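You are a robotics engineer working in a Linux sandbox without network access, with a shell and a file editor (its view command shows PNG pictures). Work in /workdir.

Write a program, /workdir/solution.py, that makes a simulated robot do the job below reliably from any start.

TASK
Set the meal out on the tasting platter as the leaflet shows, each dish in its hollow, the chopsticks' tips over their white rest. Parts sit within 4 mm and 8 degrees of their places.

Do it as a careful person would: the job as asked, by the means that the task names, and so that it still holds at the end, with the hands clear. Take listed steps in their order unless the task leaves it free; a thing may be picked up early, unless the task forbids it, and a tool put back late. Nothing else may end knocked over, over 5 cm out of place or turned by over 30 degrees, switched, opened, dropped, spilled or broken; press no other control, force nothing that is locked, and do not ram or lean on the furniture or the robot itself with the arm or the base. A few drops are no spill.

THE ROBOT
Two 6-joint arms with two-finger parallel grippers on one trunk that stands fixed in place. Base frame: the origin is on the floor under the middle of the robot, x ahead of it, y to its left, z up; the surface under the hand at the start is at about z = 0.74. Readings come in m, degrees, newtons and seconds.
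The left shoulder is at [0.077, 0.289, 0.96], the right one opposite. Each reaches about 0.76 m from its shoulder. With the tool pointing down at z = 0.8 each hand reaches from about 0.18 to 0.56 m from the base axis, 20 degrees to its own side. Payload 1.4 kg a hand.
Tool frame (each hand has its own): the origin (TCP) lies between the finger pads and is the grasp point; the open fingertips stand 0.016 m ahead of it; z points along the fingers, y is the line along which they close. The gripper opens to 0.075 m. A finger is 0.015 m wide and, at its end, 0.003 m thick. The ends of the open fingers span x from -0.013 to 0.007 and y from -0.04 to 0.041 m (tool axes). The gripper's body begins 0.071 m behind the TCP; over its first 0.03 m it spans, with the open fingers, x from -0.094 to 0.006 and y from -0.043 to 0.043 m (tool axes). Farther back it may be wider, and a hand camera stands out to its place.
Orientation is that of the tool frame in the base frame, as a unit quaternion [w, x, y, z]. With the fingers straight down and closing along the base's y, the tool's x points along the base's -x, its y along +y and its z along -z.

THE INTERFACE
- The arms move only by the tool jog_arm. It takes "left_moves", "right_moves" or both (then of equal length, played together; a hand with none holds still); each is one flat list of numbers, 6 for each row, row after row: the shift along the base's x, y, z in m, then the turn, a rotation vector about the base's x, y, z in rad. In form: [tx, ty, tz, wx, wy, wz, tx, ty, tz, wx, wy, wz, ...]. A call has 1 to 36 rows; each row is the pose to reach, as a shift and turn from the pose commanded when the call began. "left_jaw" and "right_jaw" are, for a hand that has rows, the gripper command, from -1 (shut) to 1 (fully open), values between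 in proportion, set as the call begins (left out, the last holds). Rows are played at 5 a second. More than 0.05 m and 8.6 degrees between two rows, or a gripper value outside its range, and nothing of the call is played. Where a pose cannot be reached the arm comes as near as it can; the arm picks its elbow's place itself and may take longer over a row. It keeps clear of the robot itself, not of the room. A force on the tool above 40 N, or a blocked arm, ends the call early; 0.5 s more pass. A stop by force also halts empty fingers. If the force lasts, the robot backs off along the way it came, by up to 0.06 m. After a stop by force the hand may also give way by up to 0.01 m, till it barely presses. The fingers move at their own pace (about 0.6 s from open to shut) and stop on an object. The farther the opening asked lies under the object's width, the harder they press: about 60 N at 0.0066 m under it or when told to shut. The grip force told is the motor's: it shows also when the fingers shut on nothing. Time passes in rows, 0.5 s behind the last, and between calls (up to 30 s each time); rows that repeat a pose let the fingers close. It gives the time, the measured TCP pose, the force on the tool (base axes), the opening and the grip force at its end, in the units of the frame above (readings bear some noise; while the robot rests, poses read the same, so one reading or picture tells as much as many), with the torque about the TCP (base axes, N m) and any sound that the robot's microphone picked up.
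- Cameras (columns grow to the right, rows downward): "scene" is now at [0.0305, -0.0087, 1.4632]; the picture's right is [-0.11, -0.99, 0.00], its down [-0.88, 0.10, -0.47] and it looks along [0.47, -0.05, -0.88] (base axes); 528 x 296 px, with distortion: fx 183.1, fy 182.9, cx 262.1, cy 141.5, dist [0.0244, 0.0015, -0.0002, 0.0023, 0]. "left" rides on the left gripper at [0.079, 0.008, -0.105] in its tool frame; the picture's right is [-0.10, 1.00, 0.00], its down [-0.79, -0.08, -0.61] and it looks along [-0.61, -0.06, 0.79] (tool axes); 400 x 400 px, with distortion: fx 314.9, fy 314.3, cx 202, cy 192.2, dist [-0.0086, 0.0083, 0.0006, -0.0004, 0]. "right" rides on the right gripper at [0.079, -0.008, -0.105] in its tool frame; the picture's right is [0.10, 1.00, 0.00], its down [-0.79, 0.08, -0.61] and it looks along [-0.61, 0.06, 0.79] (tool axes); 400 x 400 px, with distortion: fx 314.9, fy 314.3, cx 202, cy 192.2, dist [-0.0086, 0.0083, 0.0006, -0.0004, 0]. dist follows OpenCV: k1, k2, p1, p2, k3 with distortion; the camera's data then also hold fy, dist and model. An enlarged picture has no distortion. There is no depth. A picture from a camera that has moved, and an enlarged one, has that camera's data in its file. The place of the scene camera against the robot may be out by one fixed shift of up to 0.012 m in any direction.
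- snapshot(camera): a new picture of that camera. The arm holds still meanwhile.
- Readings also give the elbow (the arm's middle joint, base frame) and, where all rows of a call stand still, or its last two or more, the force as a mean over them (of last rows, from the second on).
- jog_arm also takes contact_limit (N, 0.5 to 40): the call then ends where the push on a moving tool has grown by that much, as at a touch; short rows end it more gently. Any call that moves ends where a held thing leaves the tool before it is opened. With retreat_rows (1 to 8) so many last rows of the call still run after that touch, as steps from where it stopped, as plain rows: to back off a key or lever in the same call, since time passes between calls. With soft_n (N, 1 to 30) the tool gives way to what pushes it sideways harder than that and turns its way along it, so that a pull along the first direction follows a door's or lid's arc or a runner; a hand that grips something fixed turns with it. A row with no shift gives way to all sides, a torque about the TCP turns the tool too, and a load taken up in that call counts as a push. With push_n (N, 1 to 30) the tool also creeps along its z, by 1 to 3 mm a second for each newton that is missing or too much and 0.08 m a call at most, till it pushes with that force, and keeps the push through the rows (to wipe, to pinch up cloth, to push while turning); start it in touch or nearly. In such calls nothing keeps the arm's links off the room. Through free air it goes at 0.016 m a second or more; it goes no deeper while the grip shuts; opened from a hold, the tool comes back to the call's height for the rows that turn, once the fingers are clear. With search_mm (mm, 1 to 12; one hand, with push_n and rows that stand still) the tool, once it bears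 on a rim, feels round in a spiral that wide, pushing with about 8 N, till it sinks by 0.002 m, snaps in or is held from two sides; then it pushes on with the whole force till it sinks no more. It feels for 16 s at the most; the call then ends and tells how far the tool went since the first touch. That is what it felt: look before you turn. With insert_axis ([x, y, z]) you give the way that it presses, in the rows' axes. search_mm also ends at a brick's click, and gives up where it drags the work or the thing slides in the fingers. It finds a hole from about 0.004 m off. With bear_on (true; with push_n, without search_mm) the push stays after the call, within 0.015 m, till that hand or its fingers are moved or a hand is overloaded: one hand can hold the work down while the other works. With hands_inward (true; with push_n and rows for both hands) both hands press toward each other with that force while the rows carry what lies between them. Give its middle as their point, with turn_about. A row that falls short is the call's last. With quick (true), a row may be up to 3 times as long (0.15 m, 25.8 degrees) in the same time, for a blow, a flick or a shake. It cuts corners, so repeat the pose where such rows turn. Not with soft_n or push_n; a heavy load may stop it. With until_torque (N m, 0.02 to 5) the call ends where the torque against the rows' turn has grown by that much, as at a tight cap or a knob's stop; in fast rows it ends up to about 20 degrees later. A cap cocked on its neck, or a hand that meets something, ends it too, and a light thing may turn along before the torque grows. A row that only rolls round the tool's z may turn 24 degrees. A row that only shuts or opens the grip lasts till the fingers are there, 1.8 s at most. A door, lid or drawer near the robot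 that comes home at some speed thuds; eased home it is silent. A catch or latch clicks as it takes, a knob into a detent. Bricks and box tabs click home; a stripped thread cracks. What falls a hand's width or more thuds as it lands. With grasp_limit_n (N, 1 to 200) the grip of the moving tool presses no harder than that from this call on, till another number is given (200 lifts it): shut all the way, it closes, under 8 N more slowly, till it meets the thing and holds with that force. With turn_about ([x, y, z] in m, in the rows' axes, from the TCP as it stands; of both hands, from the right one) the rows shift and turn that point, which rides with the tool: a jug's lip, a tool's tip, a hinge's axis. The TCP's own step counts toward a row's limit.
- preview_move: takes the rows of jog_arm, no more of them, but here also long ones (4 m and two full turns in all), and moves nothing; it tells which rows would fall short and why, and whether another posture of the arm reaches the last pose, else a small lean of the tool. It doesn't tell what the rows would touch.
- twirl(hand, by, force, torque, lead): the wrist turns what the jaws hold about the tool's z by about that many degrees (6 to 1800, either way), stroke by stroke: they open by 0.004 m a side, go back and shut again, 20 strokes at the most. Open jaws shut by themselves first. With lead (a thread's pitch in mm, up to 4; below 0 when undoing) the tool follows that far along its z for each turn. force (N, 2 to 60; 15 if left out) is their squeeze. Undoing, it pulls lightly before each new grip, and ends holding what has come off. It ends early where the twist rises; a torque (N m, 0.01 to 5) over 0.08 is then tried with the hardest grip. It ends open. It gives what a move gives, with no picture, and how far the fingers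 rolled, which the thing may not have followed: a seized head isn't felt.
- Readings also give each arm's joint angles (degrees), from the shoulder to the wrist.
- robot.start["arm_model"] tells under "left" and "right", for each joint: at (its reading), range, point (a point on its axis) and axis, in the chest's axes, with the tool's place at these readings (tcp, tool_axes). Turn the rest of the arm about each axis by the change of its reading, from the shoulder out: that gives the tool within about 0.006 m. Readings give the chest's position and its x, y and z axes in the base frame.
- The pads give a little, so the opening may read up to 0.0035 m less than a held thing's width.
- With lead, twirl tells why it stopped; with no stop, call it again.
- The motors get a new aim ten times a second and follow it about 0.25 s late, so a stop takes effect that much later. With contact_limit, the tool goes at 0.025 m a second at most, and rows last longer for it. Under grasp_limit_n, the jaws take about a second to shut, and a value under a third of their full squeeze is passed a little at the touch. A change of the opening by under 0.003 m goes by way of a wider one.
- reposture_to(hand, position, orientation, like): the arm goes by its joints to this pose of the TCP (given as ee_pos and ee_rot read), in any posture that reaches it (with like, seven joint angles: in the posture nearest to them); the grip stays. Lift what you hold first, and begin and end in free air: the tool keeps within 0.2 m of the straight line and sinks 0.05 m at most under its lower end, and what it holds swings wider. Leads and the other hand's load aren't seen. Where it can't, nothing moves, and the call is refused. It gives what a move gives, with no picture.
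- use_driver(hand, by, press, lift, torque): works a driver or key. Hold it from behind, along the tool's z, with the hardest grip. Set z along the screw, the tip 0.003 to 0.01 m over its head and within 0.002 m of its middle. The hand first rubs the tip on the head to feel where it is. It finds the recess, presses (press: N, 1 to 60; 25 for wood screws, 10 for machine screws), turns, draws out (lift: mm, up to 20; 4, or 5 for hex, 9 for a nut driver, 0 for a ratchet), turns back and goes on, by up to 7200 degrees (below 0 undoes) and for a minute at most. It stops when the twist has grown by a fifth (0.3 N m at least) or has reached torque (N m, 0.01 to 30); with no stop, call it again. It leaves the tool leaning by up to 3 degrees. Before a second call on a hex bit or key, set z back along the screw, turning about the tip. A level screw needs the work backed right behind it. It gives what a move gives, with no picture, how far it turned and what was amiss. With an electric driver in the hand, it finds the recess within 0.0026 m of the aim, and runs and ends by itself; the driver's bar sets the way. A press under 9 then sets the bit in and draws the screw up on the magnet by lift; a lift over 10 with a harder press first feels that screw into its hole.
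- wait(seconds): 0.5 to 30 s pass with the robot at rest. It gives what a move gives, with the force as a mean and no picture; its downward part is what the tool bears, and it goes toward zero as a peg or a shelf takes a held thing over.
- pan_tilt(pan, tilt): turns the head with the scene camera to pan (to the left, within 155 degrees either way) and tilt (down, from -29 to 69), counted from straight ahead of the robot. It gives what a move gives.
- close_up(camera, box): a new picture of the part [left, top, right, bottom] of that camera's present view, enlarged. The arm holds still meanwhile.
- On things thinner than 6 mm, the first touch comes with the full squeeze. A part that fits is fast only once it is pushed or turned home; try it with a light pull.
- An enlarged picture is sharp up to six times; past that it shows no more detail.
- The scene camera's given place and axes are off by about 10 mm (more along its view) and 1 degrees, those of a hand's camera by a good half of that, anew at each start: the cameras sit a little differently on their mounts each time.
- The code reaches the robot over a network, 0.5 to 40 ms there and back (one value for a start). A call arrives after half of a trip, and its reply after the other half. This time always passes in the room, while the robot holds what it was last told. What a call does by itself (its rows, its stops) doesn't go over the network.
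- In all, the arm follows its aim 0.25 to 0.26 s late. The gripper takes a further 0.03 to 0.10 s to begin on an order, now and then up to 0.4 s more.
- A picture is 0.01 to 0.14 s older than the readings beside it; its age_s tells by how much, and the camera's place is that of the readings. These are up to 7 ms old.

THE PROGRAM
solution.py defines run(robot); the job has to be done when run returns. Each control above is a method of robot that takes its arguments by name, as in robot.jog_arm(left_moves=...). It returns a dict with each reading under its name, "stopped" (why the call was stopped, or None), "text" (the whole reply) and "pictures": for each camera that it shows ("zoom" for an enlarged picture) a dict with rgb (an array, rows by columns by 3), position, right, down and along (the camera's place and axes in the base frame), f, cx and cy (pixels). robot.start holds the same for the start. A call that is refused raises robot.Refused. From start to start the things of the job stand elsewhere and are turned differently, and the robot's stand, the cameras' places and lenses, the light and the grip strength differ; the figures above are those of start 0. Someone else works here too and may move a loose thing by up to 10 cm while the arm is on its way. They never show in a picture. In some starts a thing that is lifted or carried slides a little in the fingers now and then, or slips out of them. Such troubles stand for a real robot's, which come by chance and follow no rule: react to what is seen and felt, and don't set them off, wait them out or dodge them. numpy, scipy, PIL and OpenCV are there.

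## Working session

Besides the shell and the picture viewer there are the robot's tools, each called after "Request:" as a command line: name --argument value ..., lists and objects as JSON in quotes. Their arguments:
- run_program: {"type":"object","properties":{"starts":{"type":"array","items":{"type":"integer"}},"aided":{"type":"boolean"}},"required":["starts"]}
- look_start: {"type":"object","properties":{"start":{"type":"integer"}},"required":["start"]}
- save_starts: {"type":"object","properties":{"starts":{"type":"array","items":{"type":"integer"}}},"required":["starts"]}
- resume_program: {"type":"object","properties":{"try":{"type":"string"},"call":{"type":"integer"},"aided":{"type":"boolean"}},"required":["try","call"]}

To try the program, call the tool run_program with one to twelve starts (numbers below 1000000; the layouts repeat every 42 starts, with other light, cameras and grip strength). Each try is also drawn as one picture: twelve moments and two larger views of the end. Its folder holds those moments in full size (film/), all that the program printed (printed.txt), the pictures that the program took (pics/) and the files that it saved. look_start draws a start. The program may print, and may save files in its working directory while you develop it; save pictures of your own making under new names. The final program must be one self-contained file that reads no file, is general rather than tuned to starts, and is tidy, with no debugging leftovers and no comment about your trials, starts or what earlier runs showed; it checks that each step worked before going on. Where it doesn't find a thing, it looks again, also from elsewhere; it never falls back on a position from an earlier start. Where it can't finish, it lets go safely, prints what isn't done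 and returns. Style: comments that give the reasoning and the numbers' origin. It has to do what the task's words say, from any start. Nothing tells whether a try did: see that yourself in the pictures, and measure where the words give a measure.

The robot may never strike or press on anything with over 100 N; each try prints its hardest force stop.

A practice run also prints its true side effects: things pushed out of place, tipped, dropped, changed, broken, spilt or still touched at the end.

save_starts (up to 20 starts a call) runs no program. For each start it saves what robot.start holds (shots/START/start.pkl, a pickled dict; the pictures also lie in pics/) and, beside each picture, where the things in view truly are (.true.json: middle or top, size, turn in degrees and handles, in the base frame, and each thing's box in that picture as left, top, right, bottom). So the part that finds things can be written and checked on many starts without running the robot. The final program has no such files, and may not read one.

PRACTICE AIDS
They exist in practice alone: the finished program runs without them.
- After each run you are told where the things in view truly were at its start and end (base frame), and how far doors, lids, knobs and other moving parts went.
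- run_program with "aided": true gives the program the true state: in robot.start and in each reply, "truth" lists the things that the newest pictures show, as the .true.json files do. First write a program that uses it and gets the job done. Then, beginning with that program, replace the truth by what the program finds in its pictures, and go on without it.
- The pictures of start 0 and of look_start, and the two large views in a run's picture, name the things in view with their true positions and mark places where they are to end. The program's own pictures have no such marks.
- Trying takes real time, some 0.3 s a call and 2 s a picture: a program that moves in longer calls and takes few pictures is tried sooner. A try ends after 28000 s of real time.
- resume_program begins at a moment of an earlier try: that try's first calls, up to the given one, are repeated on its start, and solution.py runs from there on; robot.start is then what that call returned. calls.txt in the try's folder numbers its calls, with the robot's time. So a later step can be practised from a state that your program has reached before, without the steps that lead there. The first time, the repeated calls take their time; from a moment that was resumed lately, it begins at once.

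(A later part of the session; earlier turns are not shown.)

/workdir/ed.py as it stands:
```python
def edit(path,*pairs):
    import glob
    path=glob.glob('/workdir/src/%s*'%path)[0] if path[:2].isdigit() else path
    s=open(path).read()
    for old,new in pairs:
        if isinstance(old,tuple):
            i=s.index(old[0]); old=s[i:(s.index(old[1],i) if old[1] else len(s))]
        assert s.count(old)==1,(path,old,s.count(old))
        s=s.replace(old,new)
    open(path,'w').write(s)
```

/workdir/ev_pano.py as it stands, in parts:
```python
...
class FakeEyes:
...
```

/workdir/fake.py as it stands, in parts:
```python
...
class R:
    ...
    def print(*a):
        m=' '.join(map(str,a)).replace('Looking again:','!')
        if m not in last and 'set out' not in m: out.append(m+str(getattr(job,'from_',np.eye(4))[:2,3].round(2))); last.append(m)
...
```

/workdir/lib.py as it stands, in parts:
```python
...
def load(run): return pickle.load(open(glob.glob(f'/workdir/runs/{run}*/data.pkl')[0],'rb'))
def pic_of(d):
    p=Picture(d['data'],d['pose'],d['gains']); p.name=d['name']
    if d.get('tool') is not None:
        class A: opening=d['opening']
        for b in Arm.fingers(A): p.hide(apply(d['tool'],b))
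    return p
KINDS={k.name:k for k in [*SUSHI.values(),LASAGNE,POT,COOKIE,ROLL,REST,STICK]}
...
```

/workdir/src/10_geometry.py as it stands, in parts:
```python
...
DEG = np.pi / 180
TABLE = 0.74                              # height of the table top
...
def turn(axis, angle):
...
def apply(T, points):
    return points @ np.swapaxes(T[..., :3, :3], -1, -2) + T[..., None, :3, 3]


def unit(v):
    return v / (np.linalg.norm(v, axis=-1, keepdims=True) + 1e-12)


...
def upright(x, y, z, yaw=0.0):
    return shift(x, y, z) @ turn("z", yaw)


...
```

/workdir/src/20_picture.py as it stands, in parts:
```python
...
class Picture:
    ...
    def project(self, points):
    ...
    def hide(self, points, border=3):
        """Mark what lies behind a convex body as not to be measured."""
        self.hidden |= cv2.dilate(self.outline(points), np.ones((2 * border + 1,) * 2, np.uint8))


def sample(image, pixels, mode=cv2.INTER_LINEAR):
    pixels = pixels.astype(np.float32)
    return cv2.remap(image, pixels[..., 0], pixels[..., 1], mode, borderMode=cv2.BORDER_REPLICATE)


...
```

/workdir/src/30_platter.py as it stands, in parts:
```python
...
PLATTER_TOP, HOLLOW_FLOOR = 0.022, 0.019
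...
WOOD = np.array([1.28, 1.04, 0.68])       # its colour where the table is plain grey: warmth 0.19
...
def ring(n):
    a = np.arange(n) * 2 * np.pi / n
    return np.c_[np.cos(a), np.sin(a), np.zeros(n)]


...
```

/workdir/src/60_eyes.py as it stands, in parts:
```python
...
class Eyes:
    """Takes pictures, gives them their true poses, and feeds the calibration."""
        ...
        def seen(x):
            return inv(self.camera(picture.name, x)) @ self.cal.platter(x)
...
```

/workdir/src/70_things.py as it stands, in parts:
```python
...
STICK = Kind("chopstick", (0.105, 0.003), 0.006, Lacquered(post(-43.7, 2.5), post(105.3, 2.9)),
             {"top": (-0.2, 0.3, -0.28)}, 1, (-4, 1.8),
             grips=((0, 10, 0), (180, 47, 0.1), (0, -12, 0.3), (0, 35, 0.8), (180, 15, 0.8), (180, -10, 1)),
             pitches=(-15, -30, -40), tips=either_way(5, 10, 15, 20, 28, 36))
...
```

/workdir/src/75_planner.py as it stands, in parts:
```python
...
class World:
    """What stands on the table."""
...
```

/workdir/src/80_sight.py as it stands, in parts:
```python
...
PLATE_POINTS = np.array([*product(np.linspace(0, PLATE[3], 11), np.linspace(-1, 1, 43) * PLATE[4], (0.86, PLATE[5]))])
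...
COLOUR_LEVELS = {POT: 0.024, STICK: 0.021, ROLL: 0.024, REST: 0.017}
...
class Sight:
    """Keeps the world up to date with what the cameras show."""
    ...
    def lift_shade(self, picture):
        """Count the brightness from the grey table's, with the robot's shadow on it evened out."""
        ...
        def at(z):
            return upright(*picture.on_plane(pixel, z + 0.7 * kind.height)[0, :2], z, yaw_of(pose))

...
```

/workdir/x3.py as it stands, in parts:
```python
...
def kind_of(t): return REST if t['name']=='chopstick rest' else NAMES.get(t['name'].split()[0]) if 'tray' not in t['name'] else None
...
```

```bash
cd /workdir; cat > t.py <<'EOF'
from ed import edit
edit('60',
("""        spots = np.array([(x, y, TABLE) for x in np.arange(0.3, 0.75, 0.02) for y in np.arange(-0.5, 0.5, 0.02)])
        self.white_balance("scene", self.head, spots, np.ones(3))

    def white_balance(self, name, picture, spots, colour):
        \"\"\"Most of these spots have that colour.\"\"\"
""","""        self.balance_on_table(self.head)

    def white_balance(self, name, picture, spots, colour, rank):
        \"\"\"The spot with this rank in warmth (0 to 1), and all that are like it, have that colour.\"\"\"
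"""),
("""        gains = colour / np.median(seen / (seen.mean(1, keepdims=True) + 1), 0)
""","""        seen = seen / (seen.mean(1, keepdims=True) + 1)
        warmth = (seen[:, 0] - seen[:, 2]) / 3
        gains = colour / np.median(seen[np.abs(warmth - np.quantile(warmth, rank)) < 0.03], 0)
"""),
("""    def balance_on_wood(self""","""    def balance_on_table(self, picture):
        \"\"\"Platter and trays cover up to half of the table; its grey is the coolest colour there.\"\"\"
        spots = np.array([(x, y, TABLE) for x in np.arange(0.26, 0.8, 0.015) for y in np.arange(-0.52, 0.52, 0.015)])
        self.white_balance("scene", picture, spots, np.ones(3), 0.25)

    def balance_on_wood(self"""),
("spots), WOOD)","spots), WOOD, 0.5)"))
EOF
python3 t.py; cat > t.py <<'EOF'
from ev_pano import *
import io,contextlib
C=collections.defaultdict(list); seen=set()
for f in sorted(glob.glob('runs/01[389]*/data.pkl')+glob.glob('runs/020*/data.pkl')):
    P=[d for d in pickle.load(open(f,'rb')) if d['tag']=='pano']
    for n,d in enumerate((P[1],P[-1])):
        p=pic_of(d); e=Eyes(None,None,None); e.balance_on_table(p); g=e.gains['scene']
        if n==0: print(f[5:-9],'%.3f'%((np.log(g/d['gains'])@(1,0,-1))/3),end='; ')
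        ey=FakeEyes(d['platter'],g); s=Sight(ey,World(ey.cal)); p.hide(PLATE_POINTS); s.lift_shade(p)
        pl=[t for t in d['truth'] if 'platter' in t['name']]
        if not pl: continue
        S=np.r_[d['platter'][:2,3]-pl[0]['centre'][:2],0]; at=lambda q:sample(p.smooth,p.project(q[None]))[0]
        if n==0:
            sp=apply(d['platter'],np.array([(x,y,PLATTER_TOP) for x in np.arange(-.15,.16,.01) for y in np.arange(-.1,.11,.01)])); r=sample(p.raw,p.project(sp[None]))[0]*g
            C['wood',''].append(np.median(r/r.mean(1,keepdims=True),0)); C['woodc',''].append(np.median(at(sp),0))
            for t in d['truth']:
                if 'tray' in t['name']: C['tray',''].append(np.median(at(t['centre']+S+0.06*ring(20)),0))
        for t in d['truth']:
            k=kind_of(t)
            if not k or t['tilt']>3: continue
            G=upright(*(np.array(t['centre'])+S-(0,0,k.height/2)),t['yaw']*DEG); g0=G[:3,3]; lev=COLOUR_LEVELS.get(k,k.height-.002) if k is not STICK else 0.005
            pts=np.concatenate([ring(10)*r*(k.half_x,k.half_y,0) for r in (.35,.7)]) if k is not STICK else np.outer(np.linspace(-.03,.09,12),(1,0,0))
            C[k.name,'top'].append(np.median(at(apply(G,pts+(0,0,lev))),0))
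            if 'side' in k.colours:
                tw=unit((p.eye-g0)*(1,1,0))*k.shape.corners[0,0]; C[k.name,'side'].append(np.median(at(np.array([g0+(0,0,lev/2)+tw@T[:3,:3] for T in turn('z',np.array([-40,0,40])*DEG)])),0))
            if 'middle' in k.colours: C[k.name,'middle'].append(at(g0[None]+(0,0,lev))[0])
            if k is STICK: C['tip',''].append(np.median(at(apply(G,np.outer(np.linspace(-.09,-.05,6),(1,0,0))+(0,0,.004))),0))
print()
for (n,w),v in sorted(C.items()):
    v=np.array(v); print('%-15s%-7s'%(n,w),len(v),np.median(v,0).round(3).tolist(),'5/95',np.percentile(v,5,0),np.percentile(v,95,0),KINDS[n].colours[w] if n in KINDS else '')
EOF
OMP_NUM_THREADS=1 python3 t.py | sed -E 's/([0-9]\.[0-9]{3})[0-9]+/\1/g'
```

```text
013_start0 0.021; 013_start15 0.033; 013_start3 0.048; 013_start4 0.023; 013_start5 0.027; 013_start6 0.019; 013_start7 0.020; 013_start8 0.020; 018_start0 0.019; 018_start1 0.028; 018_start8 0.020; 018_start9 0.014; 019_start10 0.057; 019_start15 0.033; 019_start2 0.017; 019_start3 0.049; 019_start4 0.023; 019_start5 0.027; 019_start6 0.018; 019_start7 0.020; 020_start11 0.072; 020_start12 0.015; 020_start13 0.046; 020_start14 0.026; 020_start16 0.021; 020_start17 0.017; 020_start18 0.027; 020_start19 0.009; 
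chopstick      top     108 [-0.181, 0.344, -0.310] 5/95 [-0.53  0.29 -0.35] [-0.06  0.38 -0.19] (-0.2, 0.3, -0.28)
cookie         top     56 [-0.301, 0.130, -0.075] 5/95 [-0.39  0.11 -0.08] [-0.15  0.14 -0.07] (-0.3, 0.11, -0.07)
cucumber sushi side    112 [-0.155, 0.141, 0.284] 5/95 [-0.4   0.09  0.23] [0.05 0.17 0.37] (-0.23, 0.1, 0.27)
cucumber sushi top     112 [0.280, 0.144, 0.035] 5/95 [0.21 0.14 0.03] [0.4  0.15 0.05] (0.25, 0.12, 0.03)
lasagne        middle  55 [-0.090, 0.500, -0.508] 5/95 [-0.24  0.44 -0.54] [ 0.07  0.53 -0.44] (-0.18, 0.42, -0.44)
lasagne        top     55 [0.737, 0.039, -0.010] 5/95 [ 0.61  0.02 -0.04] [0.8  0.07 0.01] (0.76, -0.01, 0.01)
nori sushi     side    109 [-1.024, 0.092, 0.076] 5/95 [-1.24  0.04  0.06] [-0.84  0.13  0.1 ] (-1.1, 0.07, 0.07)
nori sushi     top     109 [0.277, 0.143, 0.021] 5/95 [0.21 0.14 0.02] [0.5  0.15 0.02] (0.21, 0.12, 0.02)
sauce pot      side    55 [0.162, 0.087, 0.009] 5/95 [0.04 0.08 0.01] [0.44 0.1  0.02] (0.06, 0.06, 0.0)
sauce pot      top     55 [0.460, 0.112, 0.014] 5/95 [0.39 0.1  0.01] [0.57 0.13 0.02] (0.49, 0.09, 0.01)
sesame sushi   side    112 [0.238, 0.072, 0.028] 5/95 [-0.    0.04  0.02] [0.51 0.09 0.03] (0.19, 0.05, 0.02)
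sesame sushi   top     112 [0.615, 0.057, 0.032] 5/95 [0.55 0.05 0.03] [0.78 0.07 0.03] (0.58, 0.04, 0.03)
summer roll    top     55 [0.745, 0.018, 0.014] 5/95 [0.7  0.01 0.01] [0.8  0.02 0.02] (0.74, 0.01, 0.01)
tip                    108 [0.425, 0.130, 0.041] 5/95 [-0.02  0.1   0.01] [0.63 0.17 0.05] 
tray                   42 [0.224, 0.165, 0.014] 5/95 [0.03 0.14 0.01] [0.29 0.17 0.02] 
white rest     top     56 [0.768, -0.004, 0.012] 5/95 [ 0.24 -0.01 -0.07] [0.8  0.09 0.01] (0.78, -0.03, 0.0)
wood                   28 [1.293, 1.046, 0.663] 5/95 [1.28 1.04 0.66] [1.3  1.05 0.67] 
woodc                  28 [0.363, 0.197, 0.041] 5/95 [0.25 0.19 0.04] [0.38 0.2  0.05] 
```

```bash
cd /workdir; ls; wc -l src/*; cat src/10* src/20* src/30*
```

```text
ba.py
ba2.py
build.py
dbg.py
ed.py
ev_hand.py
ev_pano.py
fake.py
kin.py
kin0.py
lib.py
lib0.py
log.txt
mk.py
my
pics
plan_test.py
replay.py
runs
sc.py
shots
show.sh
solution.py
src
src_bak1
st.py
start0
t.py
t2.py
tile.py
tune.py
v1.py
v2.py
v3.py
v4.py
vis0.py
x1.py
x2.py
x3.py
x4.py
xinj.py
xrec.py
  171 src/10_geometry.py
  186 src/20_picture.py
   73 src/30_platter.py
  120 src/40_calibration.py
  135 src/50_arm.py
  187 src/60_eyes.py
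   84 src/65_shapes.py
  134 src/70_things.py
  187 src/75_planner.py
  270 src/80_sight.py
  326 src/90_job.py
 1873 total
from contextlib import suppress
from itertools import product

import cv2
import numpy as np
from scipy.spatial.transform import Rotation

MM = 1e-3
DEG = np.pi / 180
TABLE = 0.74                              # height of the table top
SIDE = {"left": 1.0, "right": -1.0}


class Trouble(Exception):
    """A step did not work out; the caller looks again and tries anew."""


# ---------------------------------------------------------------- poses
# A pose is a 4 x 4 matrix. Leading axes of an array hold many poses at once.

def shift(x=0.0, y=0.0, z=0.0):
    x, y, z = np.broadcast_arrays(x, y, z)
    T = np.tile(np.eye(4), x.shape + (1, 1))
    T[..., 0, 3], T[..., 1, 3], T[..., 2, 3] = x, y, z
    return T


def turn(axis, angle):
    i, j = {"x": (1, 2), "y": (2, 0), "z": (0, 1)}[axis]
    T = np.tile(np.eye(4), np.shape(angle) + (1, 1))
    T[..., i, i] = T[..., j, j] = np.cos(angle)
    T[..., j, i] = np.sin(angle)
    T[..., i, j] = -np.sin(angle)
    return T


def twist(v):
    """The pose with the shift v[:3] and the rotation vector v[3:]."""
    v = np.asarray(v, float)
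    T = shift(v[..., 0], v[..., 1], v[..., 2])
    T[..., :3, :3] = Rotation.from_rotvec(v[..., 3:]).as_matrix()
    return T


def untwist(T):
    return np.concatenate([T[..., :3, 3], Rotation.from_matrix(T[..., :3, :3]).as_rotvec()], -1)


def inv(T):
    return np.linalg.inv(T)


def apply(T, points):
    return points @ np.swapaxes(T[..., :3, :3], -1, -2) + T[..., None, :3, 3]


def unit(v):
    return v / (np.linalg.norm(v, axis=-1, keepdims=True) + 1e-12)


def wrap(angle, period=2 * np.pi):
    return (angle + period / 2) % period - period / 2


def yaw_of(T):
    return np.arctan2(T[..., 1, 0], T[..., 0, 0])


def tilt_of(T):
    return np.arccos(np.clip(T[..., 2, 2], -1, 1))


def upright(x, y, z, yaw=0.0):
    return shift(x, y, z) @ turn("z", yaw)


def raised(pose, height):
    return shift(z=height) @ pose


def pointing(yaw, pitch=0.0, lean=0.0):
    """Tool axes: fingers down, camera looking along yaw. Pitch tips the fingers ahead about the
    closing line, lean tips the closing line itself."""
    return turn("z", yaw) @ turn("x", lean) @ turn("y", np.pi - pitch)


def spread(*sigmas):
    return np.diag(np.square(sigmas))


# ---------------------------------------------------------------- the arms' geometry
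# Link lengths as robot.start["arm_model"] gives them. The six angles are: swing about the
# vertical, shoulder, elbow, wrist pitch, wrist yaw and roll.

UPPER_ARM, FOREARM, WRIST, HAND, TCP_OFFSET = 0.264, 0.2523, 0.074, 0.1665, 0.044
ELBOW_CRANK = 13.76 * DEG                 # the elbow's reading with the arm straight


def shoulder(side):
    return np.array([0.06, 0.3 * SIDE[side], 0.96])


def forward(side, q):
    q = np.moveaxis(q, -1, 0)
    return (shift(*shoulder(side)) @ turn("z", q[0]) @ shift(x=0.02)
            @ turn("y", q[1]) @ shift(z=UPPER_ARM)
            @ turn("y", q[2] - ELBOW_CRANK) @ shift(z=FOREARM)
            @ turn("y", q[3] + ELBOW_CRANK) @ shift(z=WRIST)
            @ turn("x", q[4]) @ turn("z", q[5]) @ shift(TCP_OFFSET, 0, HAND))


def inverse(side, T, least_bend=0.0):
    """Joint angles for a tool pose. Out of reach, the arm points that way with the elbow's least bend."""
    w = T[..., :3, 3] - HAND * T[..., :3, 2] - TCP_OFFSET * T[..., :3, 0] - shoulder(side)
    swing = np.arctan2(w[..., 1], w[..., 0])
    M = turn("z", -swing) @ T
    slope = np.arctan2(M[..., 0, 2], M[..., 2, 2]) % (2 * np.pi)
    M = turn("y", -slope) @ M
    wag = np.arctan2(-M[..., 1, 2], M[..., 2, 2])
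    roll = yaw_of(turn("x", -wag) @ M)
    out = np.hypot(w[..., 0], w[..., 1]) - 0.02 - WRIST * np.sin(slope)
    up = w[..., 2] - WRIST * np.cos(slope)
    bend = np.arccos(np.clip((out ** 2 + up ** 2 - UPPER_ARM ** 2 - FOREARM ** 2)
                             / (2 * UPPER_ARM * FOREARM), -1, np.cos(least_bend)))
    lift = np.arctan2(out, up) - np.arctan2(FOREARM * np.sin(bend), UPPER_ARM + FOREARM * np.cos(bend))
    elbow = bend + ELBOW_CRANK
    return np.stack([swing, lift, elbow, slope - lift - elbow, wag, roll], -1)


# The joints' ranges, less about a degree and a half for the command's lead. The elbow keeps 12
# degrees from straight, where friction alone would read as a large force on the tool.
JOINT_LOW = np.array([-120, -60, 26, -86, -86, -116]) * DEG
JOINT_HIGH = np.array([120, 116, 165, 86, 86, 116]) * DEG


def joint_margin(q):
    return np.minimum(q - JOINT_LOW, JOINT_HIGH - q).min(-1)


def camera_mount(side):
    """The hand camera's axes (right, down, along) and place in the tool frame, as the task says."""
    s = SIDE[side]
    T = shift(0.079, 0.008 * s, -0.105)
    axes = [[-0.0975 * s, 0.9952, 0.0], [-0.7877, -0.0766 * s, -0.6113], [-0.6083, -0.0602 * s, 0.7914]]
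    T[:3, :3] = Rotation.from_matrix(np.transpose(axes)).as_matrix()
    return T


def arc(side, start, end, inward=0.0, n=30):
    """Tool poses on a way round the shoulder. Distance, bearing, height, yaw, lean and pitch all
    change evenly, so the way stays in reach and what the hand holds stays level."""
    ends = []
    for T in (start, end):
        x, y, z = T[:3, 3] - shoulder(side)
        bearing = np.arctan2(y, x)
        yaw, lean, pitch = Rotation.from_matrix((T @ turn("y", np.pi))[:3, :3]).as_euler("ZXY")
        ends.append((bearing, np.hypot(x, y), z, wrap(yaw - bearing), -pitch, lean))
    bearing, distance, z, yaw, pitch, lean = np.linspace(*ends, n).T
    distance -= inward * np.sin(np.linspace(0, np.pi, n))
    return shift(*shoulder(side)) @ turn("z", bearing) @ shift(distance, 0, z) @ pointing(yaw, pitch, lean)


def bearing_of(side, point):
    return np.arctan2(*(point[..., :2] - shoulder(side)[:2]).T[::-1])


def viewing(side, point, distance, axes):
    """The tool pose with these axes from which the hand camera looks at a point."""
    return shift(*point) @ axes @ shift(*-(camera_mount(side) @ (0, 0, distance, 1))[:3])


# ---------------------------------------------------------------- pictures

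class Picture:
    """A picture with the true pose of its camera (as far as known) and with its colour cast removed."""

    def __init__(self, data, pose, gains):
        self.pose = pose
        self.focal = np.array([data["f"], data.get("fy", data["f"])])
        self.centre = np.array([data["cx"], data["cy"]])
        self.distortion = np.array(data.get("dist", np.zeros(5)), float)
        self.raw = data["rgb"].astype(np.float32)
        self.size = np.array(self.raw.shape[1::-1])
        self.hidden = np.zeros(self.raw.shape[:2], np.uint8)
        self.balance(gains)

    def balance(self, gains):
        """Channels: log brightness, warmth (red over blue) and greenness. The last two are the
        same in light and shade; the 20 added to the sum keeps them calm in the dark."""
        r, g, b = np.moveaxis(cv2.GaussianBlur(np.float32(self.raw * gains), (0, 0), 0.8), -1, 0)
        total = r + g + b + 20
        self.colour = np.dstack([np.log(total), (r - b) / total, (2 * g - r - b) / total])

    @property
    def eye(self):
        return self.pose[:3, 3]

    def depth(self, points):
        return (points - self.eye) @ self.pose[:3, 2]

    def project(self, points):
        d = (points - self.eye) @ self.pose[:3, :3]
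        x, y = np.moveaxis(d[..., :2] / np.maximum(d[..., 2:], 0.005), -1, 0)
        k1, k2, p1, p2, k3 = self.distortion
        r = np.minimum(x * x + y * y, 3.0)
        radial = 1 + r * (k1 + r * (k2 + r * k3))
        bent = np.stack([x * radial + 2 * p1 * x * y + p2 * (r + 2 * x * x),
                         y * radial + p1 * (r + 2 * y * y) + 2 * p2 * x * y], -1)
        return bent * self.focal + self.centre

    def on_plane(self, pixels, z):
        """Where the rays through these pixels meet the level plane at height z."""
        xy = ((np.asarray(pixels, float) - self.centre) / self.focal).reshape(-1, 1, 2)
        xy = cv2.undistortPoints(xy, np.eye(3), self.distortion)[:, 0]
        rays = np.c_[xy, np.ones(len(xy))] @ self.pose[:3, :3].T
        return self.eye + rays * ((z - self.eye[2]) / np.minimum(rays[:, 2:], -1e-3))

    def inside(self, pixels, border=0):
        return ((pixels >= border) & (pixels <= self.size - 1 - border)).all(-1)

    def outline(self, points):
        """Mask of the convex body with these corners."""
        mask = np.zeros_like(self.hidden)
        points = points[self.depth(points) > 0.01]
        if len(points) > 2:
            corners = np.clip(self.project(points), -4000, 4000)
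            cv2.fillConvexPoly(mask, cv2.convexHull(np.round(corners).astype(np.int32)), 1)
        return mask

    def hide(self, points, border=3):
        """Mark what lies behind a convex body as not to be measured."""
        self.hidden |= cv2.dilate(self.outline(points), np.ones((2 * border + 1,) * 2, np.uint8))


def sample(image, pixels, mode=cv2.INTER_LINEAR):
    pixels = pixels.astype(np.float32)
    return cv2.remap(image, pixels[..., 0], pixels[..., 1], mode, borderMode=cv2.BORDER_REPLICATE)


# ---------------------------------------------------------------- fitting a shape's edges
# A shape tells, for a given eye, points on its visible edges, each with the edge's direction, the
# way out of the shape and a kind. It also scores colour profiles that cross those edges.

STEP = 0.5                                # pixels between the samples of a profile
FLANK = 6                                 # samples that a score needs on each side


class Edges:
    """The edges of a shape at a pose as one picture shows them, and their scores across."""

    def __init__(self, shape, pose, picture, reach):
        self.picture = picture
        local, along, outward, kind = shape.edges(apply(inv(pose), picture.eye[None])[0])
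        points = apply(pose, local)
        pixels = picture.project(points)
        keep = picture.inside(pixels, 3) & (picture.depth(points) > 0.03)
        keep[keep] = picture.hidden[tuple(np.round(pixels[keep, ::-1]).astype(int).T)] == 0
        self.local, self.pixels, self.kind = local[keep], pixels[keep], kind[keep]
        along = picture.project(apply(pose, self.local + MM * along[keep])) - self.pixels
        outward = picture.project(apply(pose, self.local + MM * outward[keep])) - self.pixels
        normals = unit(along[:, ::-1] * [1, -1])
        self.normals = normals * np.where((normals * outward).sum(1) < 0, -1, 1)[:, None]
        n = int(np.ceil(reach / STEP))
        self.offsets = np.arange(-n, n + 1) * STEP
        self.scores = np.zeros((len(self.local), 2 * n + 1))
        if keep.any():
            across = np.arange(-n - FLANK, n + FLANK + 1) * STEP
            line = self.pixels[:, None] + self.normals[:, None] * across[:, None]
            # Averaging along the edge calms grain and speckles.
            aside = self.normals[:, None, ::-1] * [1, -1]
            profiles = np.mean([sample(picture.colour, line + k * aside) for k in (-1.2, 0, 1.2)], 0)
            blocked = (sample(picture.hidden, line, cv2.INTER_NEAREST) > 0) | ~picture.inside(line)
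            self.scores = shape.score(profiles, self.kind) * ~blocked[:, FLANK:-FLANK]
        self.jacobian = np.stack(
            [((picture.project(apply(pose @ twist(1e-5 * e), self.local)) - self.pixels) * self.normals).sum(1)
             for e in np.eye(6)], 1) / 1e-5

    def peaks(self, expected, width):
        """For each point the offset of the best edge near the expected one, and its score."""
        near = np.exp(-0.5 * ((self.offsets - expected[:, None]) / width) ** 2)
        s = self.scores
        is_peak = np.zeros(s.shape, bool)
        is_peak[:, 1:-1] = (s[:, 1:-1] >= s[:, :-2]) & (s[:, 1:-1] > s[:, 2:])
        rated = np.where(is_peak, np.sqrt(np.clip(s, 0, 9)) * near, 0)
        rows = np.arange(len(s))
        j = np.clip(rated.argmax(1), 1, s.shape[1] - 2)
        a, b, c = s[rows, j - 1], s[rows, j], s[rows, j + 1]
        fine = np.clip(0.5 * (a - c) / np.minimum(a - 2 * b + c, -1e-9), -0.5, 0.5)
        return self.offsets[j] + fine * STEP, np.where(is_peak[rows, j], b, 0)


def beside(profiles, k):
    """The profiles' values k samples outward of each place that is scored."""
    return profiles[:, FLANK + k:profiles.shape[1] - FLANK + k]


def rise(profiles, channel):
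    """The step outward in warmth or greenness. Weighted by brightness, the step's blur is centred on
    the edge whatever the background is."""
    light = np.exp(profiles[..., 0])
    weighted = profiles[..., channel] * light
    return (beside(weighted, 2) - beside(weighted, -2)) / beside(light, -4)


class Fit:
    """A shape's pose from the pictures' edges and a prior. The covariances are those of a twist in
    the shape's own frame."""

    PIXEL_NOISE = 1.2                     # well over the scatter, since neighbours err together

    def __init__(self, shape, pictures, pose, covariance, start=None, reaches=(6, 4, 3, 3)):
        prior, self.pose = np.linalg.inv(covariance), pose if start is None else start
        for reach in reaches:
            self.edges = [Edges(shape, self.pose, picture, reach) for picture in pictures]
            J = np.concatenate([e.jacobian for e in self.edges])
            drift = untwist(inv(pose) @ self.pose)
            step = np.zeros(6)
            for width in (reach, reach / 2, reach / 3):
                found, score = np.concatenate([e.peaks(e.jacobian @ step, width) for e in self.edges], 1)
                for _ in range(3):
                    miss = found - J @ step
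                    weight = np.clip(score - 0.5, 0, 1) / (1 + (1.5 * miss / width) ** 2) ** 2
                    self.information = (J.T * weight) @ J / self.PIXEL_NOISE ** 2
                    pull = (J.T * weight) @ found / self.PIXEL_NOISE ** 2
                    step = np.linalg.solve(self.information + prior, pull - prior @ drift)
            self.pose = self.pose @ twist(step)
        self.covariance = np.linalg.inv(self.information + prior)
        self.kind = np.concatenate([e.kind for e in self.edges])
        self.hits = (np.abs(found - J @ step) < 1.2) & (score > 1)
        self.share = self.hits.mean() if len(self.hits) else 0.0


def search(shape, picture, pose, covariance, tries=1500):
    """The pose within the prior's spread whose edges collect the highest score: random trial
    poses, drawn ever closer round the best ones while the scores are blurred less and less."""
    rng = np.random.default_rng(0)
    root = np.linalg.cholesky(covariance)
    edges = Edges(shape, pose, picture, 1)
    if len(edges.local) < 8:
        return pose
    sway = np.percentile(np.linalg.norm(edges.jacobian @ root, axis=1), 80)
    edges = Edges(shape, pose, picture, float(np.clip(3.5 * sway, 4, 60)))
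    J, rows = edges.jacobian @ root, np.arange(len(edges.local))
    best, scale = np.zeros((1, 6)), 1.3
    while True:
        blur = max(0.2 * sway * scale, 1.0)
        evidence = cv2.dilate(np.float32(np.clip(edges.scores, 0, 2)), np.ones((1, 2 * int(blur) + 1)))
        evidence = cv2.GaussianBlur(evidence, (2 * int(3 * blur / STEP) + 1, 1), blur / STEP)
        trial = np.r_[best, best[rng.integers(len(best), size=tries)] + scale * rng.normal(size=(tries, 6))]
        columns = np.clip(np.round((trial @ J.T - edges.offsets[0]) / STEP), 0, evidence.shape[1] - 1)
        merit = evidence[rows, columns.astype(int)].mean(1) - 0.006 * (trial ** 2).sum(1)
        best = trial[np.argsort(-merit)[:30]]
        if sway * scale < 1.5:
            return pose @ twist(root @ best[0])
        scale *= 0.5


# ---------------------------------------------------------------- the platter
# Its frame lies on the table under its middle, x to the right and y to the back as the leaflet's
# view from above has it. The measures were taken from close-ups.

PLATTER_HALF = np.array([0.1843, 0.1245])
PLATTER_TOP, HOLLOW_FLOOR = 0.022, 0.019
BACK_ROW, SUSHI_ROW, REST_ROW = 0.066, -0.0217, -0.0855
SUSHI_X = (np.arange(6) - 2.5) * 0.0538
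# Hollows: middle, then the radius or the half sides.
HOLLOWS = {"lasagne": (-0.1244, BACK_ROW, 0.029, 0.029), "pot": (-0.0477, BACK_ROW, 0.0222),
           "roll": (0.0361, BACK_ROW, 0.0455, 0.0207), "cookie": (0.1327, BACK_ROW, 0.030),
           "rest": (-0.0398, REST_ROW, 0.0089, 0.0267),
           **{f"sushi{i}": (x, SUSHI_ROW, 0.0202) for i, x in enumerate(SUSHI_X)}}
WOODEN_REST_X, WOODEN_REST_TOP = 0.070, 0.041
WOOD = np.array([1.28, 1.04, 0.68])       # its colour where the table is plain grey: warmth 0.19


def box_corners(half_x, half_y, low, high):
    return np.array([(x, y, z) for x in (-half_x, half_x) for y in (-half_y, half_y) for z in (low, high)])


def ring(n):
    a = np.arange(n) * 2 * np.pi / n
    return np.c_[np.cos(a), np.sin(a), np.zeros(n)]


def contour(halves, spacing):
    """Points round a circle (one measure) or a rectangle (two), with their outward normals."""
    if len(halves) == 1:
        normals = ring(int(2 * np.pi * halves[0] / spacing))
        return halves[0] * normals, normals
    points, normals = [], []
    for axis in (0, 1):
        n = max(int(2 * halves[1 - axis] / spacing), 3)
        run = np.outer(np.linspace(-1, 1, n) * (halves[1 - axis] - 2 * MM), np.eye(3)[1 - axis])
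        for normal in (np.eye(3)[axis], -np.eye(3)[axis]):
            points.append(run + halves[axis] * normal)
            normals.append(np.tile(normal, (n, 1)))
    return np.concatenate(points), np.concatenate(normals)


class Platter:
    """Its outline, where wood ends, and the dark line round each hollow."""

    OUTLINE, HOLLOW = 0, 1

    def __init__(self, hollows):
        parts = [contour(PLATTER_HALF, 6 * MM)] + [contour(h[2:], 4 * MM) for h in hollows]
        middles = [(0, 0, 0)] + [(*h[:2], 0) for h in hollows]
        self.points = np.concatenate([p + middle for (p, _), middle in zip(parts, middles)])
        self.normals = np.concatenate([n for _, n in parts])
        self.kind = (np.arange(len(self.points)) >= len(parts[0][0])).astype(int)

    def edges(self, eye):
        # Where the eye sees a wall, the line is at the wall's foot; else it is at the rim.
        toward = ((eye - self.points) * self.normals).sum(1) > 0
        hollow = self.kind == self.HOLLOW
        points = self.points + self.normals * (0.3 * MM * (hollow & toward))[:, None]
        points[:, 2] = np.where(toward == hollow, PLATTER_TOP - 0.5 * MM, np.where(hollow, HOLLOW_FLOOR + 0.5 * MM, 1.5 * MM))
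        return points, np.cross([0, 0, 1], self.normals), self.normals, self.kind

    def score(self, profiles, kind):
        light, warmth = profiles[..., 0], profiles[..., 1]
        wood_within, wood_beyond = beside(warmth, -5) > 0.11, beside(warmth, 5) > 0.11
        valley = (beside(light, -3) + beside(light, 3) - 2 * beside(light, 0)) / 0.03
        ending = -rise(profiles, 1) / 0.04
        return wood_within * np.where(kind[:, None] == self.HOLLOW, valley * wood_beyond, ending)


PLATTER, PLATTER_OUTLINE = Platter(HOLLOWS.values()), Platter([])
WOODEN_REST = box_corners(0.008, 0.026, PLATTER_TOP, WOODEN_REST_TOP) + (WOODEN_REST_X, REST_ROW, 0)
```

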